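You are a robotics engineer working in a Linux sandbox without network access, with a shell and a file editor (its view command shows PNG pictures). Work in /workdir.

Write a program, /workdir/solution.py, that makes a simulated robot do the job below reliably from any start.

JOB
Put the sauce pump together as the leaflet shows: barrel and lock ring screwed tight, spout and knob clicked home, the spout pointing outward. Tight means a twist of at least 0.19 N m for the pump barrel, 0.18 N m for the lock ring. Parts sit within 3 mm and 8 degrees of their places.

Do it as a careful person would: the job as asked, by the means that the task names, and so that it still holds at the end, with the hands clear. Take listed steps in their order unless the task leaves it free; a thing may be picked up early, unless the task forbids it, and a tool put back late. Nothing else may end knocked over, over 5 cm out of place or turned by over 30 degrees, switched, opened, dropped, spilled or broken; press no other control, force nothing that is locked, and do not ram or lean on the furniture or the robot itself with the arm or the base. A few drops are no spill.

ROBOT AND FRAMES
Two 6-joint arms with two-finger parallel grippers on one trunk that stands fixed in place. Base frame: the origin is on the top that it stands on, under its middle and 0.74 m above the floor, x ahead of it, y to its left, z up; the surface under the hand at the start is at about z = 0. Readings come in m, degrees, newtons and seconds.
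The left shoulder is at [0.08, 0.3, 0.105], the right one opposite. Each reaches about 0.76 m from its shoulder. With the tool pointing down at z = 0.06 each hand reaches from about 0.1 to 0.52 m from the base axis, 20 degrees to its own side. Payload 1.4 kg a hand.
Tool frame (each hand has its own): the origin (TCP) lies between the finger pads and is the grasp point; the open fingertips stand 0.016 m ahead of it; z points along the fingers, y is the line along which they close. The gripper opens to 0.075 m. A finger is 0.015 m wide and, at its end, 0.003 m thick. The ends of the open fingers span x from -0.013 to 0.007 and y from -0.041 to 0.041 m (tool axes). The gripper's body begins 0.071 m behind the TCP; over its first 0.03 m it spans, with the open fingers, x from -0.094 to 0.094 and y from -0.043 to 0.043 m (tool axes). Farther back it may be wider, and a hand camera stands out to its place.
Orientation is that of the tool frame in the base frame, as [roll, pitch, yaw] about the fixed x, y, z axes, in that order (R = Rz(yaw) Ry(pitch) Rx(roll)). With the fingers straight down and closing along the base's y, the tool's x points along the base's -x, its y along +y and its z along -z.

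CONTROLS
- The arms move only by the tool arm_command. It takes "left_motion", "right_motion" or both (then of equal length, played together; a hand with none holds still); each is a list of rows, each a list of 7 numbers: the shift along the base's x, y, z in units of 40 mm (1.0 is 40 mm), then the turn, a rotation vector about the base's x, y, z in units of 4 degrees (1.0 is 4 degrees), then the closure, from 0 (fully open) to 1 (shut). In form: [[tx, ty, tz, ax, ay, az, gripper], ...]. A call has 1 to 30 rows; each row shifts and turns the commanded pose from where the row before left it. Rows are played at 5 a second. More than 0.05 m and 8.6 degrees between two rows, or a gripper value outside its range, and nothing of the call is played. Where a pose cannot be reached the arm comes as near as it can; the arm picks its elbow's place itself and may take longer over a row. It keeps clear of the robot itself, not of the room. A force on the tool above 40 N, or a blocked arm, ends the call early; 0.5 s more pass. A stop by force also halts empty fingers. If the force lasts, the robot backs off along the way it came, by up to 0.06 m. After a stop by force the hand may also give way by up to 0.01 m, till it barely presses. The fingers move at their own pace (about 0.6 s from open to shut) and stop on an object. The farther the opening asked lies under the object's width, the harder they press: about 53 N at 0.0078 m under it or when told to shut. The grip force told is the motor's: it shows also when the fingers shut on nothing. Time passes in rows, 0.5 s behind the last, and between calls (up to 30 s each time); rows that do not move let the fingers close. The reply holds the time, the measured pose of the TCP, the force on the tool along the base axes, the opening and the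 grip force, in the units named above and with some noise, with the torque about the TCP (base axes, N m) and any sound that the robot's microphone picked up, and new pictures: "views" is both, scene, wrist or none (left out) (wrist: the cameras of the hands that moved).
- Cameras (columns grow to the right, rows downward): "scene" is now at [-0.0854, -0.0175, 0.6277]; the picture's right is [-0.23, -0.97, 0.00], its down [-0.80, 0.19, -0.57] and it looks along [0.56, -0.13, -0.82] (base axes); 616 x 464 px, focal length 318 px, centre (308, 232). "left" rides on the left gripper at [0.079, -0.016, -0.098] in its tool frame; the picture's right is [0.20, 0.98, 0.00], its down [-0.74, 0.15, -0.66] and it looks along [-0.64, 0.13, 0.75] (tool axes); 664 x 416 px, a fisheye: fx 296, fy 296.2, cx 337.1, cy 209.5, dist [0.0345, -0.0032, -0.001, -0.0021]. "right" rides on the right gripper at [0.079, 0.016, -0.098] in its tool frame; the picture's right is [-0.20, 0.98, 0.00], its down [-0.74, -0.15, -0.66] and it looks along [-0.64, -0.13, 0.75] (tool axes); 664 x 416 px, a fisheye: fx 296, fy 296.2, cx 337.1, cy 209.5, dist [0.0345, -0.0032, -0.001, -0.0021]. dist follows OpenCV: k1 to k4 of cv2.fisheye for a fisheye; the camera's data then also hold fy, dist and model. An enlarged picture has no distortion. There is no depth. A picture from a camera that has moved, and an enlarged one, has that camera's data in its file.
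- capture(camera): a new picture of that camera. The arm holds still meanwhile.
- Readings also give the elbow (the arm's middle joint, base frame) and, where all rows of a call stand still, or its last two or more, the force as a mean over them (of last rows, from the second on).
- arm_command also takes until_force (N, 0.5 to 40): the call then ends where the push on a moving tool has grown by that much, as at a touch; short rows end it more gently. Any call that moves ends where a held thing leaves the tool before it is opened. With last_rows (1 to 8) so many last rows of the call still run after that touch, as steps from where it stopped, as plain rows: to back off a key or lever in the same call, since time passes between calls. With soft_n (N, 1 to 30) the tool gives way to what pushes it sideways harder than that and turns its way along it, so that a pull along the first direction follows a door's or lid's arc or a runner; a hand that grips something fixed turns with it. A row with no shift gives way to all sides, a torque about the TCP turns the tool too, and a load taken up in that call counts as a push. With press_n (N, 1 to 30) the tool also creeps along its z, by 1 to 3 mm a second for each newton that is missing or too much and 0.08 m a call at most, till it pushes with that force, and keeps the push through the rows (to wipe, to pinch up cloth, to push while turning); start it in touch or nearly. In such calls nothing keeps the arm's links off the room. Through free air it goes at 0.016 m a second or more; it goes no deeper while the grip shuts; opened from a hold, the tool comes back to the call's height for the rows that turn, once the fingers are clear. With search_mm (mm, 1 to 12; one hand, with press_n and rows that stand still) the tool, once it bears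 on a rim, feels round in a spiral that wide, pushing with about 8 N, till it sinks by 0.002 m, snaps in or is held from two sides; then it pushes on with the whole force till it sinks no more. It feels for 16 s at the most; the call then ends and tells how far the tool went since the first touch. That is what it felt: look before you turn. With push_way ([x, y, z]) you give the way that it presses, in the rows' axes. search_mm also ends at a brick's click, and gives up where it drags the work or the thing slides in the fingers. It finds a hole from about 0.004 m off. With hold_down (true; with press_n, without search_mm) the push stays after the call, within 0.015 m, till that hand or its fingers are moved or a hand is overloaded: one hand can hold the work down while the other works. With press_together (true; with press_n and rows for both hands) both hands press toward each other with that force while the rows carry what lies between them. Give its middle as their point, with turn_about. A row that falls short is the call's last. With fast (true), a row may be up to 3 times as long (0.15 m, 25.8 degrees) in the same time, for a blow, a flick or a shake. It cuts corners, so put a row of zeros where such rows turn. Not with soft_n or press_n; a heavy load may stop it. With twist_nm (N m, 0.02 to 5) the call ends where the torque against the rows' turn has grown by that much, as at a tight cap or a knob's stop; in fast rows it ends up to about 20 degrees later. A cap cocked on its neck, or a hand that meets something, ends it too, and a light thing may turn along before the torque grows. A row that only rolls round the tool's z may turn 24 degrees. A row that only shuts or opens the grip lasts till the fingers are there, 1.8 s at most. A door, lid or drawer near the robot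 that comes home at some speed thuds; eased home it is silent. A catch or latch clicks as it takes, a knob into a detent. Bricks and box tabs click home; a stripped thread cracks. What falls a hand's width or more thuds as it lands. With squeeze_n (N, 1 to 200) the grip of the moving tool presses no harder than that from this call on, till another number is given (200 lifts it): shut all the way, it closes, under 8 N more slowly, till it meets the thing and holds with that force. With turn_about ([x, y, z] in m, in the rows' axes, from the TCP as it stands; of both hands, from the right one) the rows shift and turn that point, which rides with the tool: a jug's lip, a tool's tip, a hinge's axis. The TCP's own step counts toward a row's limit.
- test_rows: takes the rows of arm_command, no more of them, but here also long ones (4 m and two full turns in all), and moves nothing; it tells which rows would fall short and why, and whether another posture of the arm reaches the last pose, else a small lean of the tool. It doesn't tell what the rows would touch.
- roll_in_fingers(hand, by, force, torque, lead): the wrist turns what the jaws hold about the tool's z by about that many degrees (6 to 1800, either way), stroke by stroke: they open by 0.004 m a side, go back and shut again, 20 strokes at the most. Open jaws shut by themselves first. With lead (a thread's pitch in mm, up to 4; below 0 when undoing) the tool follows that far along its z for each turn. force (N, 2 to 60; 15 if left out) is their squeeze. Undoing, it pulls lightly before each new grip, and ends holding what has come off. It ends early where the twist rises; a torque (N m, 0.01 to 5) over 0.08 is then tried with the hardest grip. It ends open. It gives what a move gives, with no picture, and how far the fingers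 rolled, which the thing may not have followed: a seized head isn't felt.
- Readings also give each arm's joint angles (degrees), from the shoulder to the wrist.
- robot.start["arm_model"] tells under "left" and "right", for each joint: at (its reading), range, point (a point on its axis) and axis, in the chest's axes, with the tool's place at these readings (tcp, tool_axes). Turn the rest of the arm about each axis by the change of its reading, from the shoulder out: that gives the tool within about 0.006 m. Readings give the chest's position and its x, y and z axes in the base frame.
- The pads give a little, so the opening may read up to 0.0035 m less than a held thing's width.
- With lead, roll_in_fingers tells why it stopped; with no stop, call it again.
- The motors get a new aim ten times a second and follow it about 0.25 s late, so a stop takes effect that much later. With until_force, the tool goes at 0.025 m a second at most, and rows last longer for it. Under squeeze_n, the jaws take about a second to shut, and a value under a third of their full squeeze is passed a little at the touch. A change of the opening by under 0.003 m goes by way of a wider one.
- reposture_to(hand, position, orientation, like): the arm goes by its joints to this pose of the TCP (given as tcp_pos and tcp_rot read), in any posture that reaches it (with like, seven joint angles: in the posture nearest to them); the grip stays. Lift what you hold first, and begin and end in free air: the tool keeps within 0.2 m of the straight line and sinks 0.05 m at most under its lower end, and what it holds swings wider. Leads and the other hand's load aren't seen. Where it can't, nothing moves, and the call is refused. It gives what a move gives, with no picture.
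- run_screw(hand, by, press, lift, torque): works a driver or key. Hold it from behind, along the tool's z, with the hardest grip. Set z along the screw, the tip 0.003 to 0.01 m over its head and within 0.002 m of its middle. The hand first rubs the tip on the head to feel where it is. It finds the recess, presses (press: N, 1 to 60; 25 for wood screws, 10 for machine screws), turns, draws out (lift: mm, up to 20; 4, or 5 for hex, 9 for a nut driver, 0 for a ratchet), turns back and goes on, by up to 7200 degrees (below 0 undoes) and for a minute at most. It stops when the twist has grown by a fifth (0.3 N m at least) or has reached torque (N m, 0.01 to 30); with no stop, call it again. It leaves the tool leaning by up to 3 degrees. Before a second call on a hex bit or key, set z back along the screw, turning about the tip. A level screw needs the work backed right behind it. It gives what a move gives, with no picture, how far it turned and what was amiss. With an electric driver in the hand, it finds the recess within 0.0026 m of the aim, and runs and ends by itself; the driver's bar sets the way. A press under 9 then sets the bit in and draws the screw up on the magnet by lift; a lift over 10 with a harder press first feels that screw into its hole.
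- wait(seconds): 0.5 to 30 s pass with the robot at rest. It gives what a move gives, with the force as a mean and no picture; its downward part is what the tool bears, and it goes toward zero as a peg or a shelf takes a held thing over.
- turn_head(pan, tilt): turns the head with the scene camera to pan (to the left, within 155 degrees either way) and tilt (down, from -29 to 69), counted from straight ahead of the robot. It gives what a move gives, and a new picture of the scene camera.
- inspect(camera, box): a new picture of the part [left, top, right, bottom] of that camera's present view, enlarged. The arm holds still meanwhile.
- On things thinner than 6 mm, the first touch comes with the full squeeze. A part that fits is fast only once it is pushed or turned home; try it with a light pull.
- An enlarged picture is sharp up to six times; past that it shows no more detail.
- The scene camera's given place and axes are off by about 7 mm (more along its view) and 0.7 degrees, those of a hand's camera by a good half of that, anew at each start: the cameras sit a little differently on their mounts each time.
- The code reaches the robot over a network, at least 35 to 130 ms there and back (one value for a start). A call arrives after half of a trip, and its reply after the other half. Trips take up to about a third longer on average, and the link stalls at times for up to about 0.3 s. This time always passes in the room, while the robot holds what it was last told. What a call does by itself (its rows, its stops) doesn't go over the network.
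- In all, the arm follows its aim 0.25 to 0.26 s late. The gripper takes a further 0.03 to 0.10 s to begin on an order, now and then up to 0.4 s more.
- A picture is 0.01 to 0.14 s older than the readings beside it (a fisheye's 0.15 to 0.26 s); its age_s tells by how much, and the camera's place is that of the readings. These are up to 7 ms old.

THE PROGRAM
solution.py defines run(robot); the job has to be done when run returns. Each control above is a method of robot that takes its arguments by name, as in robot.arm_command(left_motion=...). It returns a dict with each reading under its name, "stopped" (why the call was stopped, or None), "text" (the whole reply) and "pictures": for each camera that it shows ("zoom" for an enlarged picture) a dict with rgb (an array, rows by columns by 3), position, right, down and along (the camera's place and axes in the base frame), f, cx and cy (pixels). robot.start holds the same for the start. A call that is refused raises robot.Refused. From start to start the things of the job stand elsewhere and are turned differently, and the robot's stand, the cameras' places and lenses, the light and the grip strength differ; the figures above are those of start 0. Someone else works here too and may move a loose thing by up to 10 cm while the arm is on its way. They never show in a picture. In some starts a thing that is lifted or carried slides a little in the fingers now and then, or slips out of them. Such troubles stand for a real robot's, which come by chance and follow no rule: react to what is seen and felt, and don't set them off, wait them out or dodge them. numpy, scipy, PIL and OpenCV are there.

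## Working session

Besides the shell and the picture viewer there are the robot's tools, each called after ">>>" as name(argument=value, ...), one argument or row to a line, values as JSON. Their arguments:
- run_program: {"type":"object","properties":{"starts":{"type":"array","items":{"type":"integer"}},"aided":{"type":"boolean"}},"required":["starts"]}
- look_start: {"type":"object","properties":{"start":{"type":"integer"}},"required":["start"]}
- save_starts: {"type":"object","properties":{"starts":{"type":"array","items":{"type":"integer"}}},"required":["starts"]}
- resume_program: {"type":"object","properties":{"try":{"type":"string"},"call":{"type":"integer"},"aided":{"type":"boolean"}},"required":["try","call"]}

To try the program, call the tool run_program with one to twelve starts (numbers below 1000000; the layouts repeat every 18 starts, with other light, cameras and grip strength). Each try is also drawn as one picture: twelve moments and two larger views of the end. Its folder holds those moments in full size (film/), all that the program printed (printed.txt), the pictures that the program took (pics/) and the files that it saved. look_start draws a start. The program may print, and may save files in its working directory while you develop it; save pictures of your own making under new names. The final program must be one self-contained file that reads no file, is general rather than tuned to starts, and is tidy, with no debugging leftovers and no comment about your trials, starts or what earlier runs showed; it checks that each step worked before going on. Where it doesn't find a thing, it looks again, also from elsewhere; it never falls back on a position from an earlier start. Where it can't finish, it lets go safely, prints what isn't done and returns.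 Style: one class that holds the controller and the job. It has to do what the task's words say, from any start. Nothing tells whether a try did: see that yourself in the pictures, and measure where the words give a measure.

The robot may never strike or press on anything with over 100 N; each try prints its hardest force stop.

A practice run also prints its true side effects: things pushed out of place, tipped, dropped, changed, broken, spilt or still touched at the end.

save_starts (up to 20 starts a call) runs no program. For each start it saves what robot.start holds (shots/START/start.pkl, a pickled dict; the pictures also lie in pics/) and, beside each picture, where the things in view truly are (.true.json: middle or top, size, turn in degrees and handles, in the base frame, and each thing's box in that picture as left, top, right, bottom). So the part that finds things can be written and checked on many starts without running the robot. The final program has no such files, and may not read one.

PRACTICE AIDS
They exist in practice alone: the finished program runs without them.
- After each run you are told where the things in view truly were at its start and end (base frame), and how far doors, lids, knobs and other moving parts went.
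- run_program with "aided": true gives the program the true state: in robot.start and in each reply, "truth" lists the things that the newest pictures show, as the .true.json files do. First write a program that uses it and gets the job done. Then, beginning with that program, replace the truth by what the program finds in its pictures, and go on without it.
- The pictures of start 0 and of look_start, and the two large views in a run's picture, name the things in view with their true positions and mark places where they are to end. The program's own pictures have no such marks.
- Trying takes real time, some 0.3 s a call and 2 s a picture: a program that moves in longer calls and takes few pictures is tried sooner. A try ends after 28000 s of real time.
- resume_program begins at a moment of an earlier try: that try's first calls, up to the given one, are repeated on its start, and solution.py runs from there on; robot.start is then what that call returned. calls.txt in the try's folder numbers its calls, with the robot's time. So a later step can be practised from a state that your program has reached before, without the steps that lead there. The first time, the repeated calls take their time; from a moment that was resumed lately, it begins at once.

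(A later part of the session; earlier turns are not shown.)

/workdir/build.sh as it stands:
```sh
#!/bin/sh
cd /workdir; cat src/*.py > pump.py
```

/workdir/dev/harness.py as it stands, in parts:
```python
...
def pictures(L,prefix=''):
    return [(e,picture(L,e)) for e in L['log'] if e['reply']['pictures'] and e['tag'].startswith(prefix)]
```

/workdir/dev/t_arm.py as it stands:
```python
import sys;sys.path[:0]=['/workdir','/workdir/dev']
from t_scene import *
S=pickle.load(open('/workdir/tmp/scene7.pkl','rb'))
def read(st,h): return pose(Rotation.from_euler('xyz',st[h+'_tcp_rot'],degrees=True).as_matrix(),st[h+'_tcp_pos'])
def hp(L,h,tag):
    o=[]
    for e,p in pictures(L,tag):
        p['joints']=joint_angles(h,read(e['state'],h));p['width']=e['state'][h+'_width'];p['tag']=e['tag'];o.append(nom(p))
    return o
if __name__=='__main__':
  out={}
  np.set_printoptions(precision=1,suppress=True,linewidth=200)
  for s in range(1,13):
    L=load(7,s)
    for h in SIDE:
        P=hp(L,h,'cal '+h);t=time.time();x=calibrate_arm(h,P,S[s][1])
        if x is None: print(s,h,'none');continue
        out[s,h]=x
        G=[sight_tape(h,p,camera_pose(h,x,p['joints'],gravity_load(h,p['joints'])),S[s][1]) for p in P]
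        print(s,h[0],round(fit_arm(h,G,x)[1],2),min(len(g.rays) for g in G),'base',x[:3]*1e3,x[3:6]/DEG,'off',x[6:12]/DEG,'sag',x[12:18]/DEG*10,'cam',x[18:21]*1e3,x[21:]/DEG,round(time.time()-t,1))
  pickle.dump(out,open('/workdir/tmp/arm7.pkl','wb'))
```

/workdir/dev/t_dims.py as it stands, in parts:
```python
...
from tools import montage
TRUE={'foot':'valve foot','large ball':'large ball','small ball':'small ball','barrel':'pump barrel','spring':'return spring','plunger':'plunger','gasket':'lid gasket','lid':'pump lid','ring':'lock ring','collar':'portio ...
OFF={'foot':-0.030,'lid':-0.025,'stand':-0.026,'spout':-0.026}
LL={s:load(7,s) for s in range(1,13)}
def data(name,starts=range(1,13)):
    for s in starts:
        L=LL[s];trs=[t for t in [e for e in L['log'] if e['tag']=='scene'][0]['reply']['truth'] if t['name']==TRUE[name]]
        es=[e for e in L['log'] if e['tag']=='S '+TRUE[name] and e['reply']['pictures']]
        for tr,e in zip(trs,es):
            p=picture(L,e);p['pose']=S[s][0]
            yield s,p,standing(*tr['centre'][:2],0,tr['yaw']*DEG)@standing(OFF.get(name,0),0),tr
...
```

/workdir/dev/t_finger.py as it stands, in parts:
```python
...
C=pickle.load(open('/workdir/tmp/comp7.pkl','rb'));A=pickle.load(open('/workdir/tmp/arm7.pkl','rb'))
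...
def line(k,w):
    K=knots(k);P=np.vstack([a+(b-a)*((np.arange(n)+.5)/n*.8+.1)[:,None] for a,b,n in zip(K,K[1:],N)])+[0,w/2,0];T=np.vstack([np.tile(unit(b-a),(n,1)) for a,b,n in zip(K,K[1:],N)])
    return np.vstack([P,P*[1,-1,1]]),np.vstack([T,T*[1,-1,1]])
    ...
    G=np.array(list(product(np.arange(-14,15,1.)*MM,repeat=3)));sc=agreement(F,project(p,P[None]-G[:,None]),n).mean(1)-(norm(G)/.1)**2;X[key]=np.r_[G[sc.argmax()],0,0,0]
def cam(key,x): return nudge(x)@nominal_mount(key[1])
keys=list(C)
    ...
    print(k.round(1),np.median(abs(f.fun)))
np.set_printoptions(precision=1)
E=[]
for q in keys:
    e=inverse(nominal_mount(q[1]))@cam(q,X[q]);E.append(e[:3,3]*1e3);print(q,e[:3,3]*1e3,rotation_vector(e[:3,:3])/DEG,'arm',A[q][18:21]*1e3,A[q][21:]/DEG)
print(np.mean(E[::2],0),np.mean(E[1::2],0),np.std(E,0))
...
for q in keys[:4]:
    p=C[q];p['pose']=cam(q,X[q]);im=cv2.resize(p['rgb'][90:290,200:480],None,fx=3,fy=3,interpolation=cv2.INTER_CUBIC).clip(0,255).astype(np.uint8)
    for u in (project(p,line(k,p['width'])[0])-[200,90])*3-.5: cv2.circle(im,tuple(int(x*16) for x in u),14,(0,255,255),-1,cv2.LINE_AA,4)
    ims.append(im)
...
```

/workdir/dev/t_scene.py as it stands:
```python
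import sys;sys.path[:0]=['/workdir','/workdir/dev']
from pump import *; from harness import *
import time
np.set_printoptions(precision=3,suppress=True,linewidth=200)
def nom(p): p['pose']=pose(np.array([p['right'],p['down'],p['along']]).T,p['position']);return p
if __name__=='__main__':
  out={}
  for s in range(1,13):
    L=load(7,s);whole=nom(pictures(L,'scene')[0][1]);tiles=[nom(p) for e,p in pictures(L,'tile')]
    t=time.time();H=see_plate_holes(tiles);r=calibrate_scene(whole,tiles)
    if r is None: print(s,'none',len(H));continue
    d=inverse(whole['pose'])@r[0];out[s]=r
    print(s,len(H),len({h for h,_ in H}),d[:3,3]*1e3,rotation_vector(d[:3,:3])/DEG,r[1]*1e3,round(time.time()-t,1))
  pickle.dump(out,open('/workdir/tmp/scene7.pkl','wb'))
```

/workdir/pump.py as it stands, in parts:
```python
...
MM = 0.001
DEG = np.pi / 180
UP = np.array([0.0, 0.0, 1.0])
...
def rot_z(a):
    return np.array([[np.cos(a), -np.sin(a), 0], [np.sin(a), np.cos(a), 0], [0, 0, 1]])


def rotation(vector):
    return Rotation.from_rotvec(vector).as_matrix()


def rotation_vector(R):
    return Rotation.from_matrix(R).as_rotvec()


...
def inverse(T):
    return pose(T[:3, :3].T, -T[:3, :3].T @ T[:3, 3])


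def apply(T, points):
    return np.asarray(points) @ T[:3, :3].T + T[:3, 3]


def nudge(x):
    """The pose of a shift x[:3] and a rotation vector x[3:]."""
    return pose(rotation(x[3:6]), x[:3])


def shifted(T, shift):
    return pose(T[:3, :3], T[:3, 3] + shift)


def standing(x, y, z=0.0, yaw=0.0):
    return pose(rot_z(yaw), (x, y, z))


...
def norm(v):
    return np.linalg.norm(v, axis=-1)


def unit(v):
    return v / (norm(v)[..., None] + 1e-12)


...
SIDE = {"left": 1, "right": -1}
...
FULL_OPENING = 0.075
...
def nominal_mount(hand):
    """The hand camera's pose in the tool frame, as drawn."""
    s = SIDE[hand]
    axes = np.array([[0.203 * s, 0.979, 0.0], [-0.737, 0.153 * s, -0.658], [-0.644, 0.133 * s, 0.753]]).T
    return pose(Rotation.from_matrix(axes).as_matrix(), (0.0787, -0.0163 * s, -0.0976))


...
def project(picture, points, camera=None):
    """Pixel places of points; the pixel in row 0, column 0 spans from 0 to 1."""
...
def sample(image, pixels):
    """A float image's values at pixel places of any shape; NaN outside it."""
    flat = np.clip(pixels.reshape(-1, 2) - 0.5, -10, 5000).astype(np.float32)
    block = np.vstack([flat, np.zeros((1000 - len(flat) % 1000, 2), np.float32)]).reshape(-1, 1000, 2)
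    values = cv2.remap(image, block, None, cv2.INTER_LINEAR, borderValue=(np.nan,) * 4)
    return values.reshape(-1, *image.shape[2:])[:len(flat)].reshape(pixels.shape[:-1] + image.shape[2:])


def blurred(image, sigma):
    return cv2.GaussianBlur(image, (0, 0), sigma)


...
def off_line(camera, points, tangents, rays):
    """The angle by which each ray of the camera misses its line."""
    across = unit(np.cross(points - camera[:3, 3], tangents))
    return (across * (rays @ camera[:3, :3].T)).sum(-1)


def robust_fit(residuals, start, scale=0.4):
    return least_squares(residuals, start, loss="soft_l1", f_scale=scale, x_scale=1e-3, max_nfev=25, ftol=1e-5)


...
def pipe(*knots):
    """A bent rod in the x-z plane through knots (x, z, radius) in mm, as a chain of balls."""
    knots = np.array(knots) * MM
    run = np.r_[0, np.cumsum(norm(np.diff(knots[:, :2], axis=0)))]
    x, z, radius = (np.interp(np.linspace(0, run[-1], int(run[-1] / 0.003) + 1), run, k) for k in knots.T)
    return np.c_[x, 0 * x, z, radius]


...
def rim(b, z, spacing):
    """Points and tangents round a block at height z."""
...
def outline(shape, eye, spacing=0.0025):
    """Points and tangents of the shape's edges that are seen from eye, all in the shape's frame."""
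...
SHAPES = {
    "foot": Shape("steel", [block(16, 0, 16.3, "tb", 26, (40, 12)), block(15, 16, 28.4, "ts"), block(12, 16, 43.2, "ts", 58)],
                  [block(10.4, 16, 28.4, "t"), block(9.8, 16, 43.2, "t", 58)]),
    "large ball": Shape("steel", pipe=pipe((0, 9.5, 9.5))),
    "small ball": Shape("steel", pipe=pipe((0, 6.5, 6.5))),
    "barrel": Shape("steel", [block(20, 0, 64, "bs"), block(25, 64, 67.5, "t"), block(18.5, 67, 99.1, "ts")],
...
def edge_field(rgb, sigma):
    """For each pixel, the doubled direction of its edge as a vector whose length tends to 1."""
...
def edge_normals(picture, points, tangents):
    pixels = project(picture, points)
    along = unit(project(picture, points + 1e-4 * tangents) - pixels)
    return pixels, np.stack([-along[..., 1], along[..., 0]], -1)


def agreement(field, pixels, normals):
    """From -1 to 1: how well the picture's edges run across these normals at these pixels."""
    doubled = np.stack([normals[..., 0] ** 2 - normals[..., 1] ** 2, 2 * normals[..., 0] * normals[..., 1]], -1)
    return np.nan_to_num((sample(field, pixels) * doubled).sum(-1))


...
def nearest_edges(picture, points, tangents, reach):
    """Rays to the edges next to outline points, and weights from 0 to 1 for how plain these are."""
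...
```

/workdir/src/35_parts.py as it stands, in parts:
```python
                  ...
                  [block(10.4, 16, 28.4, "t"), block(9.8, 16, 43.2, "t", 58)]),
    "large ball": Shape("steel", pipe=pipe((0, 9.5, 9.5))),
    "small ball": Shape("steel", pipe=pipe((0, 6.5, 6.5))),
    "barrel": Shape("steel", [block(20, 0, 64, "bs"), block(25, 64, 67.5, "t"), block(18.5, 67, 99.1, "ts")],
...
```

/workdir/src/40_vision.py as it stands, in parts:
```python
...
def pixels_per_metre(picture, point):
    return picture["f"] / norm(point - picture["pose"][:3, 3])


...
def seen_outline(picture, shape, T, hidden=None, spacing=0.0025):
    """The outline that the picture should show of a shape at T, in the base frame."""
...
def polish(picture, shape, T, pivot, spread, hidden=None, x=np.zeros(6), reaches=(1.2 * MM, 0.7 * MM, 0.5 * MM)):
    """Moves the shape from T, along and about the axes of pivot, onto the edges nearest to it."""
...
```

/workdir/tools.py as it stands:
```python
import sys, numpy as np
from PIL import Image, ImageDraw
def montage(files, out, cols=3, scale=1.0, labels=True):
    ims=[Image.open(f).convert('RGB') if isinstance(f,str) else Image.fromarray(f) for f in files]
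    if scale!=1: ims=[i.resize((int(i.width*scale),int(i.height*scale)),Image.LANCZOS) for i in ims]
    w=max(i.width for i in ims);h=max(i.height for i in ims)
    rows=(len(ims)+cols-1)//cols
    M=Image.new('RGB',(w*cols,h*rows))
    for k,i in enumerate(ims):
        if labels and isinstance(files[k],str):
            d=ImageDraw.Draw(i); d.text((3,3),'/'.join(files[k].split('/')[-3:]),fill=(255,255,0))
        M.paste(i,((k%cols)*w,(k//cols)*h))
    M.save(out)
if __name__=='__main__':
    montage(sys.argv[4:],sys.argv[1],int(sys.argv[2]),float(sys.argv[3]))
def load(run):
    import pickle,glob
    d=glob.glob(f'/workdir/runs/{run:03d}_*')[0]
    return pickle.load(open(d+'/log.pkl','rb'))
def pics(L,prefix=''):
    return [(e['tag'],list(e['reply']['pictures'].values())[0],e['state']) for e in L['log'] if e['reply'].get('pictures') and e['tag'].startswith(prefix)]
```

```bash
cd /workdir && python3 - <<'E'
s=open('dev/t_finger.py').read()
a=s.index("def cam(key,x)");b=s.index("np.set_printoptions")
s=s[:a]+'''def cam(key,x): return shifted(nominal_mount(key[1])@nudge(np.r_[0,0,0,A[key][21:]]),x[:3])
keys=list(C);V={q:[C[q]]+hp(LL[q[0]],q[1],'tips '+q[1]) for q in keys}
k=np.r_[-29.5,-16.3,-4,14,6.4,2.5,5.8,-16,11.6,0,0,0];X={q:X[q][:3] for q in keys}
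def line2(k,w):
    P,T=line(k,w+k[10]*MM);P[:,1]+=np.sign(P[:,1])*(P[:,2]-.014)*k[11]*.01;return P,T
for it,reach in enumerate((2,1.5,1,.7,.7,.5)):
    R={}
    for q in keys:
        for p in V[q]: p['pose']=cam(q,X[q])
        R[q]=[(p['width'],*nearest_edges(p,*line2(k,p['width']),reach*MM)) for p in V[q][:1 if it<2 else 3]]
    def res(z):
        k=z[:12]*1e3;o=[]
        for i,key in enumerate(keys):
            x=z[12+3*i:15+3*i];c=cam(key,x)
            o+=[off_line(c,*line2(k,w),r)*296*g**2 for w,r,g in R[key]]+[.2*x/.003]
        return np.concatenate(o+[[k[9]*.5,k[10]*(9 if it<2 else .1),k[11]*(9 if it<2 else .1)]])
    f=least_squares(res,np.r_[k*MM,np.concatenate([X[q] for q in keys])],loss='cauchy',f_scale=.3,x_scale=1e-3,max_nfev=5);k=f.x[:12]*1e3;X={q:f.x[12+3*i:15+3*i] for i,q in enumerate(keys)}
    print(k.round(1),np.median(abs(f.fun)))
line0=line
'''+s[b:].replace("line(k","line2(k").replace(",rotation_vector(e[:3,:3])/DEG,'arm',A[q][18:21]*1e3,A[q][21:]/DEG",",'minus arm',e[:3,3]*1e3-A[q][18:21]*1e3").replace("    p=C[q];p['pose']=cam(q,X[q]);im=cv2.resize(p['rgb'][90:290,200:480],None,fx=3,fy=3,interpolation=cv2.INTER_CUBIC).clip(0,255).astype(np.uint8)","    p=V[q][2];p['pose']=cam(q,X[q]);im=p['rgb'].astype(np.uint8)").replace("-[200,90])*3-.5",")-.5")
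open('dev/t_finger.py','w').write(s)
E
rm -f tmp/a.png; time python3 dev/t_finger.py
```

```text
[-29.9 -17.1  -4.4  14.7   6.3   2.    7.1 -15.6  12.3   1.6  -0.4   0. ] 0.3880605244800184
[-29.9 -17.4  -4.5  14.7   6.2   2.4   6.9 -15.4  13.6   1.5  -0.9  -0.2] 0.2230777821913858
[-35.2 -20.4  -4.9  15.6   5.7   2.8   7.  -10.9  14.2  -0.1  -0.2  -2.5] 0.13773266384423796
[-35.5 -20.5  -4.8  15.6   5.6   2.9   6.8 -11.   14.2  -0.1  -0.1  -3.2] 0.13041270238441197
[-32.2 -15.7  -3.3  11.5   6.8   2.8   6.6 -15.2  12.3  -0.   -0.3  -4. ] 0.12154870687938348
[-31.4 -15.5  -3.4  11.2   6.8   2.9   6.8 -15.5  12.4  -0.   -0.3  -3.2] 0.12414628170545658
(1, 'left') [ 2.4  5.4 -3.1] minus arm [-0.2 -2.9  1.7]
(1, 'right') [-1.8 -5.6 -4.9] minus arm [ 0.6  2.7 -4.4]
(2, 'left') [-0.1  2.3  0.3] minus arm [-0.8 -2.3  1.7]
(2, 'right') [ 0.3  0.8 -3. ] minus arm [-0.4  0.4 -1.3]
(3, 'left') [-1.3  4.5 -1.8] minus arm [-0.3 -0.  -1.5]
(3, 'right') [  2.9   0.3 -11.2] minus arm [-0.4  0.5 -3. ]
(4, 'left') [ 2.7  1.9 -0.6] minus arm [-0.1  0.5 -2.8]
(4, 'right') [ 1.9 -1.1  3.8] minus arm [ 0.6 -1.8  0.8]
(5, 'left') [-1.8 -0.1  4.5] minus arm [-0.  -1.3  0.2]
(5, 'right') [ 0.7  0.5 -5.6] minus arm [ 0.6 -1.  -0. ]
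(6, 'left') [-0.9  4.2  0.7] minus arm [-0.4  0.9 -3. ]
(6, 'right') [0.5 1.7 1. ] minus arm [-0.2 -1.3  0.1]
(7, 'left') [ 3.8  1.7 -6.9] minus arm [-0.2 -2.6  1.5]
(7, 'right') [-1.   0.2 -5.6] minus arm [ 0.1 -0.2 -0.2]
(8, 'left') [ 0.5 -1.  -7.7] minus arm [-0.7 -2.3  1.2]
(8, 'right') [-0.9  3.5  2.6] minus arm [-0.5  0.6 -0.9]
(9, 'left') [ 2.3  2.3 -3.4] minus arm [-0.5  1.3 -1.7]
(9, 'right') [1.8 1.1 0.2] minus arm [ 0.  -1.8  1.1]
(10, 'left') [-2.6  3.2 -0.7] minus arm [-0.4 -1.1 -0.4]
(10, 'right') [-0.5 -0.6 -9. ] minus arm [-0.3  0.7 -2.8]
(11, 'left') [-2.3  1.4 -8.4] minus arm [-0.7 -0.2 -1. ]
(11, 'right') [ 2.5  1.1 -0.5] minus arm [-0.4 -5.   5.2]
(12, 'left') [-1.   1.4  3.8] minus arm [-0.4 -2.4  1.6]
(12, 'right') [ 2.7 -0.8 -5.1] minus arm [ 0.  -2.4  1.2]
[ 0.1  2.3 -1.9] [ 0.8  0.1 -3.1] [1.8 2.2 4.3]
real	0m28.270s
user	0m29.855s
sys	0m1.537s
```

```bash
cd /workdir && cat >> src/20_calibration.py <<'E'


# The outline of a fingertip as the hand camera sees it, in mm from the middle of its inner face.
FINGER_OUTLINE = np.array([(-32.2, 0.9, -17.2), (-16.3, 0.3, 2.8), (-4.2, -0.1, 14), (6, -0.1, 14), (6, 2.8, 14),
                           (6, 7.6, -12.7), (6, 13.7, -27.2)]) * MM


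def calibrate_mount(hand, errors, pictures):
    """The hand camera's pose in the frame of the fingers, from pictures taken with the jaws open."""
    steady = np.percentile([picture["rgb"] for picture in pictures], 85, axis=0).astype(np.float32)
    picture = dict(pictures[0], rgb=steady, pose=nominal_mount(hand) @ nudge(errors[18:]))
    along = np.linspace(0.15, 0.85, 8)[:, None, None]
    points = (FINGER_OUTLINE[:-1] + along * np.diff(FINGER_OUTLINE, axis=0)).reshape(-1, 3) + (0, FULL_OPENING / 2, 0)
    tangents = np.tile(unit(np.diff(FINGER_OUTLINE, axis=0)), (len(along), 1))
    points, tangents = (np.vstack([v, v * (1, -1, 1)]) for v in (points, tangents))
    field = blurred(edge_field(np.minimum(steady, np.median(steady) * 0.7), 1.2), 1)
    shifts = np.array(list(product(np.arange(-4, 5), np.arange(-4, 5), np.arange(-16, 17)))) * MM
    scores = agreement(field, project(picture, points - shifts[:, None]), edge_normals(picture, points, tangents)[1])
    camera, shift = picture["pose"], shifts[scores.mean(1).argmax()]
    for reach in (1.2 * MM, 0.8 * MM):
        rays, weights = nearest_edges(dict(picture, pose=shifted(camera, shift)), points, tangents, reach)
        shift = robust_fit(lambda s: 300 * weights * off_line(shifted(camera, s), points, tangents, rays), shift).x
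    return shifted(camera, shift)
E
./build.sh; rm -f tmp/a.png; python3 - <<'E'
import sys;sys.path[:0]=['/workdir','/workdir/dev']
from t_dims import *
import tools
np.set_printoptions(precision=1)
A=pickle.load(open('tmp/arm7.pkl','rb'));M={}
for s in range(1,13):
    for h in SIDE:
        M[s,h]=calibrate_mount(h,A[s,h],hp(LL[s],h,'cal '+h));print(s,h[0],(M[s,h]-nominal_mount(h)@nudge(A[s,h][18:]))[:3,3]*1e3,end='; ')
pickle.dump(M,open('tmp/mount7.pkl','wb'))
L=tools.load(6);P=tools.pics(L,'');print([(i,t,round(p['f'])) for i,(t,p,s) in enumerate(P)])
montage([p['rgb'] for t,p,s in P][:6],'tmp/a.png',3,0.9)
E
```

```text
1 l [ 0.  -0.3  6.6]; 1 r [-0.2  0.8 -2. ]; 2 l [-0.4 -0.8  6. ]; 2 r [-0.1 -0.2  2. ]; 3 l [ 0.1 -0.4  2.1]; 3 r [1.1 0.  0.3]; 4 l [ 0.4 -0.3  1. ]; 4 r [-0.1  0.8  4.7]; 5 l [-0.1 -0.1  4.3]; 5 r [0.1 0.8 3.4]; 6 l [-0.  -0.5  0.9]; 6 r [-0.1  0.   4.3]; 7 l [ 0.  -0.3  6.2]; 7 r [-0.5  0.2  3. ]; 8 l [ 0.1 -0.8  5.2]; 8 r [-0.5 -0.3  1.8]; 9 l [-0.7 -0.5  0.9]; 9 r [0.1 0.2 4.8]; 10 l [ 0.3 -0.6  3.3]; 10 r [0.5 0.1 0.4]; 11 l [-0.  -0.8  2.3]; 11 r [-0.4 -0.3 10.2]; 12 l [-0.3 -0.4  6.1]; 12 r [0.2 0.3 5.7]; [(0, 'full', 296), (1, 'G', 701), (2, 'G', 1915), (3, 'full', 296), (4, 'G', 651), (5, 'G', 1650), (6, 'full', 296), (7, 'full', 296), (8, 'G', 2025), (9, 'G', 1953), (10, 'full', 296), (11, 'G', 2138), (12, 'G', 2129)]
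```

View /workdir/tmp/a.png

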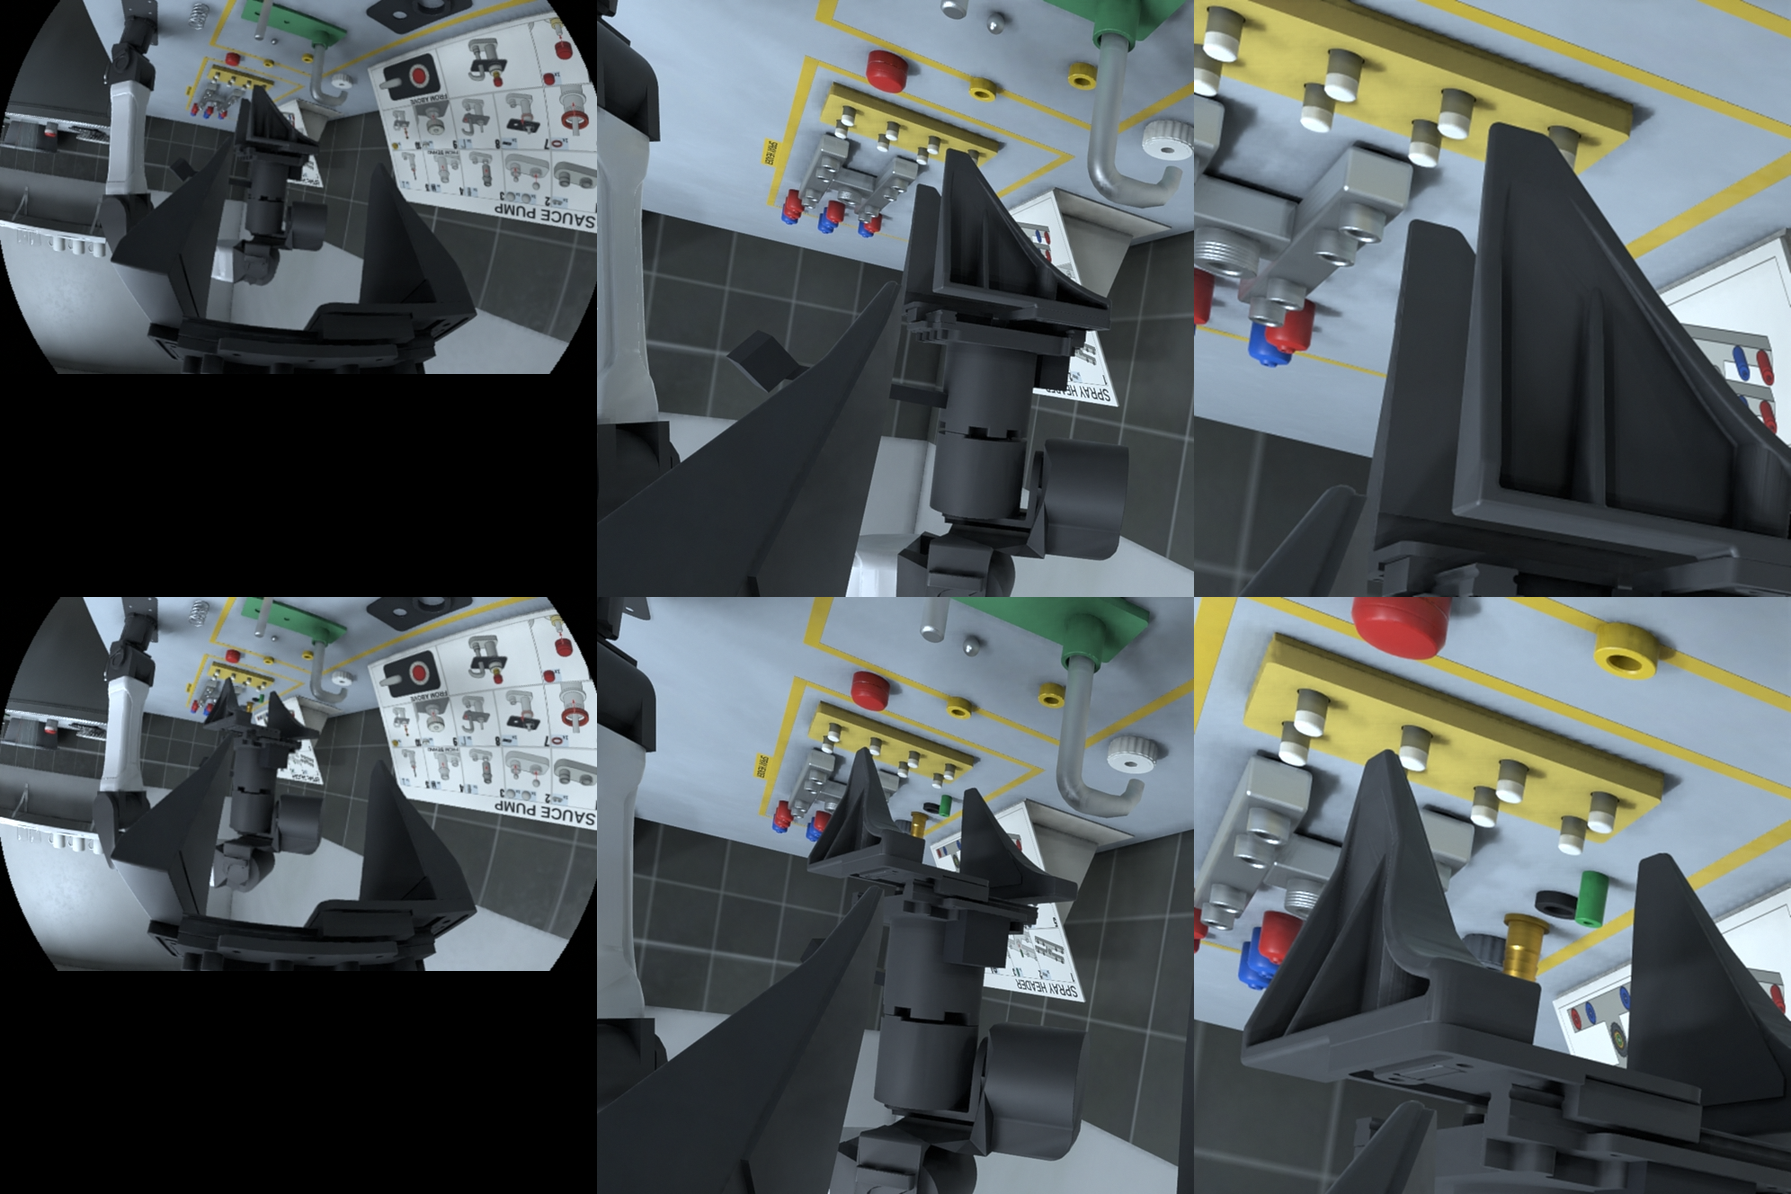

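```bash
cd /workdir
python3 - <<'E'
import json,glob,numpy as np,cv2,sys,pickle
sys.path[:0]=['/workdir','/workdir/dev']
from t_scene import *
d=json.load(open('shots/1/pics/000_scene.true.json'));print(type(d),list(d)[:5] if isinstance(d,dict) else d[0])
mine=['valve foot','large ball','small ball','pump barrel','return spring','plunger','lid gasket','pump lid','lock ring','portion collar','plunger knob','spout tube','drying block']
ims=[];ALL={}
for s in range(18):
    T={}
    for c in('scene','left','right'):
        d=json.load(open(f'shots/{s}/pics/000_{c}.true.json'))
        for t in d['things']:
            if 'centre' in t or 'middle' in t: T[t['name'],tuple(t.get('centre',t.get('middle')))]=t
    ALL[s]=[dict(t,centre=list(k[1])) for k,t in T.items()]
    im=np.full((230,440,3),255,np.uint8);px=lambda p:(int(220-p[1]*330),int(205-p[0]*330))
    for t in ALL[s]:
        c=np.array(t['centre']);R=rot_z(t.get('yaw',t.get('turn',0))*DEG);q=[px(c+R@np.array([a,b,0])*1*np.ones(3)) for a,b in np.array([(-1,-1),(1,-1),(1,1),(-1,1)])*np.array(t['size'][:2])/2]
        col=(0,0,255) if t['name']=='valve foot' else (0,160,0) if t['name'] in mine else (200,0,0)
        cv2.polylines(im,[np.array(q)],True,col,1)
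        if t['name'] in mine: cv2.putText(im,t['name'].split()[-1][:2],px(c),0,0.3,(0,0,0))
    for b in((.06,.3),(.06,-.3),(0,0)): cv2.circle(im,px(b),14,(0,0,0),1)
    cv2.putText(im,str(s),(5,220),0,0.6,(0,0,0));cv2.rectangle(im,(0,0),(439,229),(0,0,0));ims.append(im)
pickle.dump(ALL,open('tmp/truth18.pkl','wb'))
from tools import montage
montage(ims,'tmp/a.png',4,1)
print({t['name'] for s in ALL for t in ALL[s]})
print([(t['name'],t['centre'],t['size'],t.get('yaw')) for t in ALL[4] if t['name'] not in mine[:-1] and 'jet' not in t['name']])
E
```

```text
<class 'dict'> ['time_s', 'things']
{'lid gasket', 'white divider', 'plunger knob', 'small ball', 'spout tube', 'sauce pump leaflet', 'drying block', 'pump lid', 'pump barrel', 'strainer block', 'yellow divider', 'lock ring', 'plunger', 'jet strainer', 'large ball', 'valve foot', 'portion collar', 'return spring'}
[]
```

View /workdir/tmp/a.png

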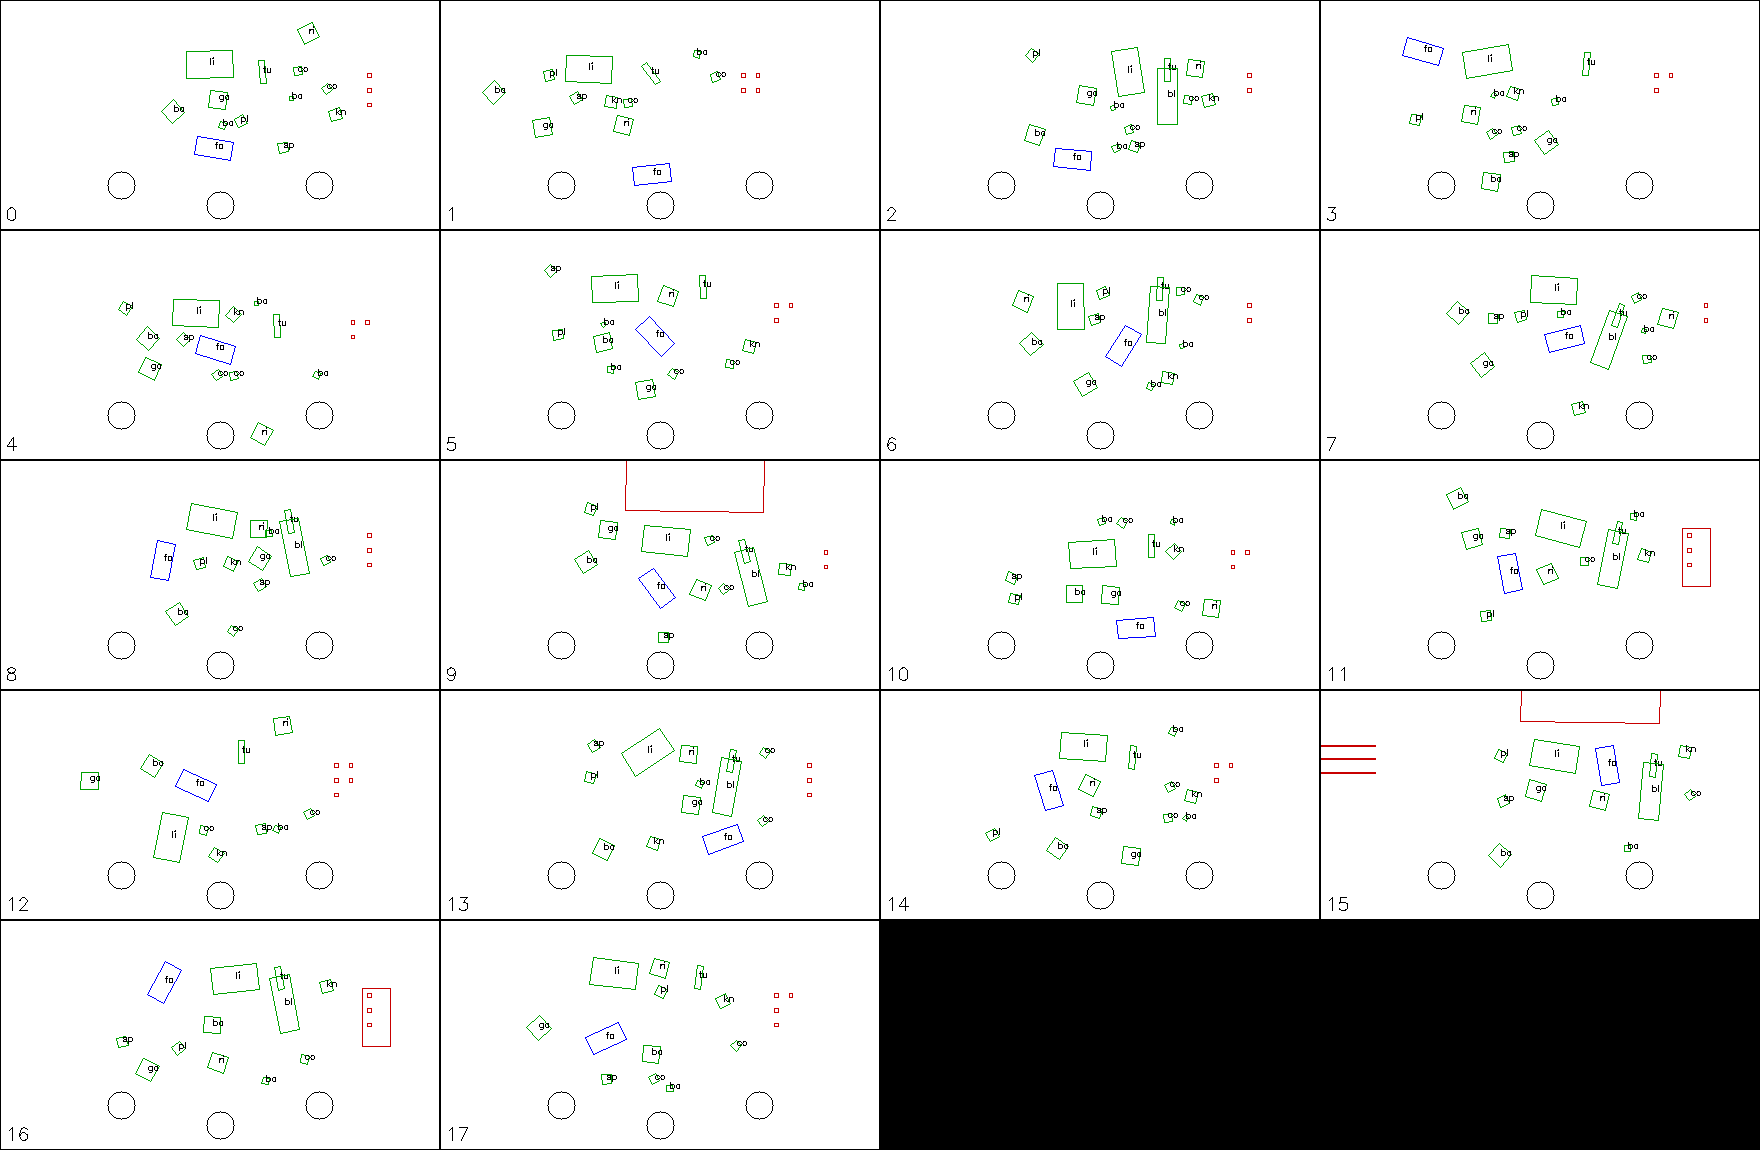

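```bash
cd /workdir && cat >> src/40_vision.py <<'E'


def fit_score(picture, shape, T, hidden=None):
    """How well the shape's outline at T lies on edges, from -1 to 1; 0 if it is out of sight."""
    points, tangents = seen_outline(picture, shape, T, hidden)
    if len(points) < 12:
        return 0.0
    sigma = max(1.0, 0.2 * MM * pixels_per_metre(picture, T[:3, 3]))
    return agreement(cached_field(picture, sigma, sigma / 2), *edge_normals(picture, points, tangents)).mean()


def cached_field(picture, sigma, spread):
    key = (round(sigma * 2) / 2, round(2 ** round(2 * np.log2(spread)) ** 0.5, 2) if False else 2 ** (round(2 * np.log2(spread)) / 2))
    fields = picture.setdefault("fields", {})
    if key not in fields:
        fields[key] = blurred(edge_field(picture["rgb"], key[0]), key[1])
    return fields[key]


def locate(picture, shape, T, pivot, spread, hidden=None):
    """The pose of a shape that stands near T, give or take spread along and about the axes of pivot,
    with its fit_score."""
    spread = np.maximum(spread, 1e-6)
    points, tangents = seen_outline(picture, shape, T, hidden)
    if len(points) < 12:
        return T, 0.0
    thin = slice(None, None, len(points) // 120 + 1)
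    normals, local = edge_normals(picture, points, tangents)[1][thin], apply(inverse(pivot), points)[thin]
    scale, chance = pixels_per_metre(picture, points.mean(0)), np.random.default_rng(0)
    sway = np.r_[np.ones(3), np.full(3, norm(local).mean())] * spread
    trials = np.zeros((1, 6))
    for blur, jitter in ((1.0 * MM, 1.3), (0.7 * MM, 1.5 * MM / sway), (0.4 * MM, 0.7 * MM / sway), (0.25 * MM, 0.3 * MM / sway)):
        jitter = jitter if len(trials) == 1 else np.minimum(jitter, 0.4)
        trials = np.vstack([trials, trials[chance.integers(len(trials), size=2000)] + chance.normal(size=(2000, 6)) * jitter])
        moved = np.einsum("kij,nj->kni", rotation(trials[:, 3:] * spread[3:]), local) + (trials[:, :3] * spread[:3])[:, None]
        field = cached_field(picture, max(1.0, 0.2 * MM * scale), max(0.7, blur * scale))
        score = agreement(field, project(picture, moved, inverse(pivot) @ picture["pose"]), normals).mean(1)
        trials = trials[np.argsort(-score * np.exp(-0.01 * (trials ** 2).sum(1)))[:int(80 * blur / MM)]]
    T = pivot @ nudge(polish(picture, shape, T, pivot, spread, hidden, trials[0] * spread)) @ inverse(pivot) @ T
    return T, fit_score(picture, shape, T, hidden)


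def colour_masks(picture, bench):
    """Where the picture has each colour of the parts, given the colour of the bench in it."""
    rgb = blurred(picture["rgb"], 0.8) / bench
    r, g, b = np.moveaxis(rgb + 0.05, -1, 0)
    grey = rgb.mean(-1)
    masks = {"red": r > 1.7 * np.maximum(g, b), "yellow": (g > 1.9 * b) & (r > g) & (r < 1.7 * g),
             "green": (g > 1.35 * r) & (g > 1.15 * b), "black": grey < 0.5, "white": rgb.min(-1) > 1.15}
    masks["steel"] = ~(masks["red"] | masks["yellow"] | masks["green"] | masks["black"])
    return {colour: mask.astype(np.float32) for colour, mask in masks.items()}


def colour_probes(shape):
    """Points at which a picture from above shows the shape's colour."""
    if not shape.blocks:
        return shape.pipe[:, :3]
    b = next(b for b in shape.blocks if not b.half.any())
    return rim(b._replace(radius=b.radius - 2.5 * MM), b.high, 0.01)[0]


def round_core(shape):
    """The part of a shape that looks the same however it is turned."""
    blocks, bores = ([b for b in group if not b.half.any() and b.x == 0] for group in (shape.blocks, shape.bores))
    return shape._replace(blocks=blocks, bores=bores)


def candidates(picture, masks, shape, spots, count):
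    """The likeliest of the spots (x, y, 0) for a standing shape, well apart, best first."""
    colour = np.nan_to_num(sample(masks[shape.colour], project(picture, spots[:, None] + colour_probes(shape)))).mean(1)
    spots, colour = spots[colour > 0.3], np.minimum(colour[colour > 0.3] / 0.7, 1)
    if not len(spots):
        return []
    scale = pixels_per_metre(picture, spots.mean(0))
    field, score = cached_field(picture, 1.0, max(0.7, 0.7 * MM * scale)), np.zeros(len(spots))
    cells = np.floor(spots[:, 0] / 0.06) * 100 + np.floor(spots[:, 1] / 0.06)
    for cell in np.unique(cells):
        inside = cells == cell
        middle = spots[inside].mean(0)
        points, tangents = outline(round_core(shape), picture["pose"][:3, 3] - middle, 0.005)
        normals = edge_normals(picture, points + middle, tangents)[1]
        score[inside] = agreement(field, project(picture, spots[inside, None] + points), normals).mean(1)
    score, best = score * colour, []
    while len(best) < count and score.max() > 0.08:
        best.append(spots[score.argmax()])
        score[norm(spots - best[-1]) < 0.008] = 0
    return best


def best_heading(picture, shape, spot):
    """The standing pose at this spot whose turn fits the picture best."""
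    field = cached_field(picture, 1.0, max(0.7, 1.2 * MM * pixels_per_metre(picture, spot)))
    points, tangents = outline(shape, UP, 0.005)
    poses = [standing(*spot, yaw) for yaw in np.arange(0, 360, 2) * DEG]
    return max(poses, key=lambda T: agreement(field, *edge_normals(picture, apply(T, points), tangents @ T[:3, :3].T)).mean())


def mosaic(whole, tiles, f=1200.0):
    """Enlarged pictures of one camera joined into one, all as bright as its whole picture."""
    picture = {"pose": whole["pose"], "f": f, "cx": 0.96 * f, "cy": 0.52 * f}
    size = (int(1.92 * f), int(1.06 * f))
    total, weight = np.zeros((*size[::-1], 3), np.float32), np.full((*size[::-1], 1), 1e-6, np.float32)
    for tile in tiles:
        height, width = tile["rgb"].shape[:2]
        grid = np.array(list(product(range(10, width, 20), range(10, height, 20))), float)
        same = (grid - (tile["cx"], tile["cy"])) * whole["f"] / tile["f"] + (whole["cx"], whole["cy"])
        gain = np.nanmedian((sample(whole["rgb"], same) + 1) / (sample(tile["rgb"], grid) + 1), 0).astype(np.float32)
        k = f / tile["f"]
        onto = np.array([[k, 0, picture["cx"] - 0.5 - k * (tile["cx"] - 0.5)], [0, k, picture["cy"] - 0.5 - k * (tile["cy"] - 0.5)]])
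        inner = np.pad(np.ones((height - 2, width - 2), np.uint8), 1)
        fade = cv2.warpAffine(cv2.distanceTransform(inner, cv2.DIST_L1, 3), onto, size)[..., None]
        total += fade * gain * cv2.warpAffine(tile["rgb"], onto, size, borderMode=cv2.BORDER_REPLICATE)
        weight += fade
    return dict(picture, rgb=total / weight)
E
python3 - <<'E'
s=open('/workdir/src/40_vision.py').read()
s=s.replace("    key = (round(sigma * 2) / 2, round(2 ** round(2 * np.log2(spread)) ** 0.5, 2) if False else 2 ** (round(2 * np.log2(spread)) / 2))","    key = (round(sigma * 2) / 2, 2 ** (round(2 * np.log2(spread)) / 2))")
open('/workdir/src/40_vision.py','w').write(s)
E
./build.sh; cat > dev/t_find.py <<'E'
import sys;sys.path[:0]=['/workdir','/workdir/dev']
from t_dims import *
OFF.update(foot=-.026,stand=-.028)
def scene(s):
    L=LL[s];whole=pictures(L,'scene')[0][1];whole['pose']=S[s][0];tiles=[p for e,p in pictures(L,'tile')]
    return mosaic(whole,tiles)
def truths(s,name):
    return [standing(*t['centre'][:2],0,t['yaw']*DEG)@standing(OFF.get(name,0),0) for t in [e for e in LL[s]['log'] if e['tag']=='scene'][0]['reply']['truth'] if t['name']==TRUE[name]]
if __name__=='__main__':
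  for s in map(int,sys.argv[1:]):
    t0=time.time();p=scene(s);fr=S[s][1]
    spots=np.array(list(product(np.arange(-.04,fr[0]+.19,.002),np.arange(fr[1]-.375,.58,.002),[0])))
    bench=np.nanmedian(sample(p['rgb'],project(p,spots[::50])),0);masks=colour_masks(p,bench);out=[]
    for name,sh in SHAPES.items():
        if name=='spout':continue
        R=[];tr=truths(s,name)
        for c in candidates(p,masks,sh,spots,6 if sh.colour=='steel' else 3):
            turned=name in('foot','lid','stand')
            T=best_heading(p,sh,c) if turned else standing(*c)
            T=T@nudge(polish(p,sh,T,T,np.array([2e-3,2e-3,1e-6,1e-6,1e-6,.03 if turned else 1e-6])))
            e=min([norm((T-U)[:2,3]) for U in tr]+[9]);R.append((fit_score(p,sh,T),e,T))
        good=[r for r in R if r[1]<.003];bad=[r for r in R if r[1]>=.003]
        out.append(f"{name[:7]}:{'/'.join('%.2f'%r[0] for r in good) or ('MISS' if tr else '?')}"+(f"({max(r[1] for r in good)*1e3:.1f})" if good else '')+(f"|{max(r[0] for r in bad):.2f}" if bad else ''))
    print(s,' '.join(out),round(time.time()-t0),flush=True)
    if s in(1,8):cv2.imwrite(f'/workdir/tmp/m{s}.png',p['rgb'][...,::-1].clip(0,255).astype(np.uint8))
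E
python3 dev/t_find.py 1 2 3 4 5 6 & python3 dev/t_find.py 7 8 9 10 11 12; wait
```

```text
1 foot:0.77(0.2)|0.49 large b:0.58(0.5)|0.62 small b:?|0.85 barrel:0.62(0.7)|0.37 spring:MISS|0.61 plunger:0.79(0.5)|0.35 gasket:0.94(0.2)|0.64 lid:0.89(0.7)|0.26 ring:0.66(0.5)|0.26 collar:0.87/0.90(0.3)|0.34 knob:0.85(0.5)|0.56 stand:0.64(1.5)|0.25 11
7 foot:0.70(0.6)|0.42 large b:0.66(0.8)|0.79 small b:0.55(2.9)|0.75 barrel:0.75(1.0)|0.38 spring:MISS|0.63 plunger:0.79(0.6)|0.34 gasket:0.94(0.4)|0.52 lid:0.91(0.5)|0.58 ring:MISS|0.33 collar:0.85/0.82(0.6)|0.36 knob:0.89(0.2)|0.56 stand:0.60(0.3)|0.46 13
2 foot:0.75(0.2)|0.44 large b:0.72(0.7)|0.76 small b:0.75(0.7)|0.85 barrel:0.68(0.3)|0.35 spring:0.64(0.8)|0.56 plunger:0.74(0.1)|0.37 gasket:0.96(0.6)|0.56 lid:0.91(0.6)|0.54 ring:0.70(0.3)|0.34 collar:0.87/0.86(0.3)|0.33 knob:0.80(0.5)|0.53 stand:0.67(0.9)|0.33 12
8 foot:0.68(0.6)|0.32 large b:0.58(0.3)|0.70 small b:?|0.97 barrel:0.71(0.3)|0.31 spring:0.48(2.6)|0.60 plunger:0.75(0.6)|0.36 gasket:0.96(0.6)|0.52 lid:0.90(0.4)|0.59 ring:0.72(0.4)|0.30 collar:0.94/0.82(0.6)|0.51 knob:0.85(0.3)|0.65 stand:0.67(0.9)|0.42 12
3 foot:0.72(0.4)|0.24 large b:0.52(0.5)|0.75 small b:0.71(0.8)|0.87 barrel:0.71(0.3)|0.35 spring:0.57(2.4)|0.70 plunger:MISS|0.33 gasket:0.94(0.6)|0.49 lid:0.89(0.4)|0.56 ring:0.59(1.0)|0.29 collar:0.87/0.84(0.4)|0.25 knob:0.85(0.4)|0.56 stand:0.67(0.4)|0.42 11
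9 foot:0.72(0.2)|0.36 large b:0.78(0.9)|0.67 small b:?|0.73 barrel:0.72(0.8)|0.35 spring:0.56(0.5)|0.56 plunger:0.73(0.7)|0.29 gasket:0.94(0.5)|0.63 lid:0.88(0.4)|0.57 ring:0.69(0.4)|0.29 collar:0.90/0.86(0.4)|0.35 knob:0.81(0.4)|0.53 stand:MISS|0.67 11
4 foot:0.70(0.6)|0.36 large b:0.61(1.0)|0.70 small b:0.65(0.3)|0.93 barrel:0.68(0.6)|0.35 spring:MISS|0.49 plunger:0.77(0.3)|0.43 gasket:0.97(0.5)|0.61 lid:0.89(0.3)|0.54 ring:0.72(0.3)|0.37 collar:0.88/0.86(0.2)|0.33 knob:0.86(0.3)|0.64 stand:0.69(1.5)|0.27 11
10 foot:0.78(0.6)|0.41 large b:MISS|0.69 small b:0.67(0.1)|0.80 barrel:0.71(0.7)|0.38 spring:MISS|0.53 plunger:0.70(0.5)|0.46 gasket:0.97(0.3)|0.54 lid:0.88(0.6)|0.55 ring:0.60(0.3)|0.24 collar:0.87/0.80(0.5)|0.39 knob:0.84(0.3)|0.55 stand:0.65(0.6)|0.42 11
5 foot:0.71(0.3)|0.44 large b:0.75(0.4)|0.75 small b:MISS|0.92 barrel:0.67(0.6)|0.39 spring:0.53(1.9)|0.56 plunger:MISS|0.40 gasket:0.97(0.5)|0.54 lid:0.88(0.4)|0.61 ring:0.76(0.4)|0.28 collar:0.92/0.82(0.4)|0.38 knob:0.84(0.4)|0.60 stand:0.69(0.4)|0.47 11
11 foot:0.76(0.8)|0.48 large b:MISS|0.76 small b:?|0.82 barrel:0.67(1.6)|0.36 spring:MISS|0.60 plunger:0.78(0.3)|0.40 gasket:0.95(0.3)|0.62 lid:0.89(0.6)|0.58 ring:0.69(0.2)|0.24 collar:0.88/0.87(0.6)|0.34 knob:0.80(0.6)|0.56 stand:0.64(0.5)|0.40 12
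6 foot:0.76(0.4)|0.36 large b:0.79(0.7)|0.66 small b:MISS|0.74 barrel:0.72(0.2)|0.39 spring:0.51(1.0)|0.49 plunger:0.73(0.1)|0.32 gasket:0.97(0.5)|0.50 lid:0.90(0.6)|0.59 ring:0.71(0.5)|0.25 collar:0.86/0.85(0.2)|0.34 knob:0.85(0.9)|0.60 stand:0.69(0.3)|0.42 12
12 foot:0.71(0.3)|0.29 large b:0.77(0.4)|0.82 small b:?|0.79 barrel:0.73(0.5)|0.37 spring:0.59(0.4)|0.58 plunger:MISS|0.36 gasket:0.95(0.1)|0.67 lid:0.92(0.3)|0.34 ring:0.73(0.5)|0.30 collar:0.87/0.79(0.4)|0.36 knob:0.90(0.3)|0.67 stand:0.68(0.2)|0.46 10/workdir/pump.py:468: RuntimeWarning: divide by zero encountered in scalar divide
  angle = np.arctan2(to_eye[1], to_eye[0]) + side * np.arccos(min(b.radius / norm(to_eye), 1))
/workdir/pump.py:468: RuntimeWarning: divide by zero encountered in scalar divide
  angle = np.arctan2(to_eye[1], to_eye[0]) + side * np.arccos(min(b.radius / norm(to_eye), 1))
```

```bash
cd /workdir && rm -f tmp/a.png && python3 - <<'E'
import sys;sys.path[:0]=['/workdir','/workdir/dev']
from t_dims2 import *
D=list(data('spring'))
best=[]
F=[blurred(edge_field(p['rgb'],1),.8) for s,p,T,tr in D]
for hand in(1,-1):
  for N in np.arange(4,7.01,.25):
    for z0 in (0.8,1.6,2.4):
      a=np.linspace(0,N*2*np.pi,150);P=np.c_[13.4*np.cos(a),13.4*np.sin(a)*hand,z0+(36-2*z0)*a/a[-1]]*MM;Tn=unit(np.gradient(P,axis=0))
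      sc=np.zeros(24)
      for k in range(24):
        for (s,p,T,tr),f in zip(D,F):
            U=T@standing(0,0,0,k*15*DEG);sc[k]+=agreement(f,*edge_normals(p,apply(U,P),Tn@U[:3,:3].T)).mean()/len(D)
      best.append((round(sc.max(),3),hand,N,z0,sc.argmax()*15))
print(sorted(best)[::-1][:6])
im=cv2.imread('tmp/m8.png')[60:1150,250:2050];cv2.imwrite('tmp/a.png',im)
E
```

```text
[(np.float64(0.547), 1, np.float64(4.25), 2.4, np.int64(45)), (np.float64(0.546), 1, np.float64(4.25), 1.6, np.int64(45)), (np.float64(0.541), 1, np.float64(4.5), 0.8, np.int64(15)), (np.float64(0.539), 1, np.float64(4.0), 2.4, np.int64(90)), (np.float64(0.538), 1, np.float64(4.75), 0.8, np.int64(315)), (np.float64(0.538), 1, np.float64(4.5), 1.6, np.int64(0))]
```

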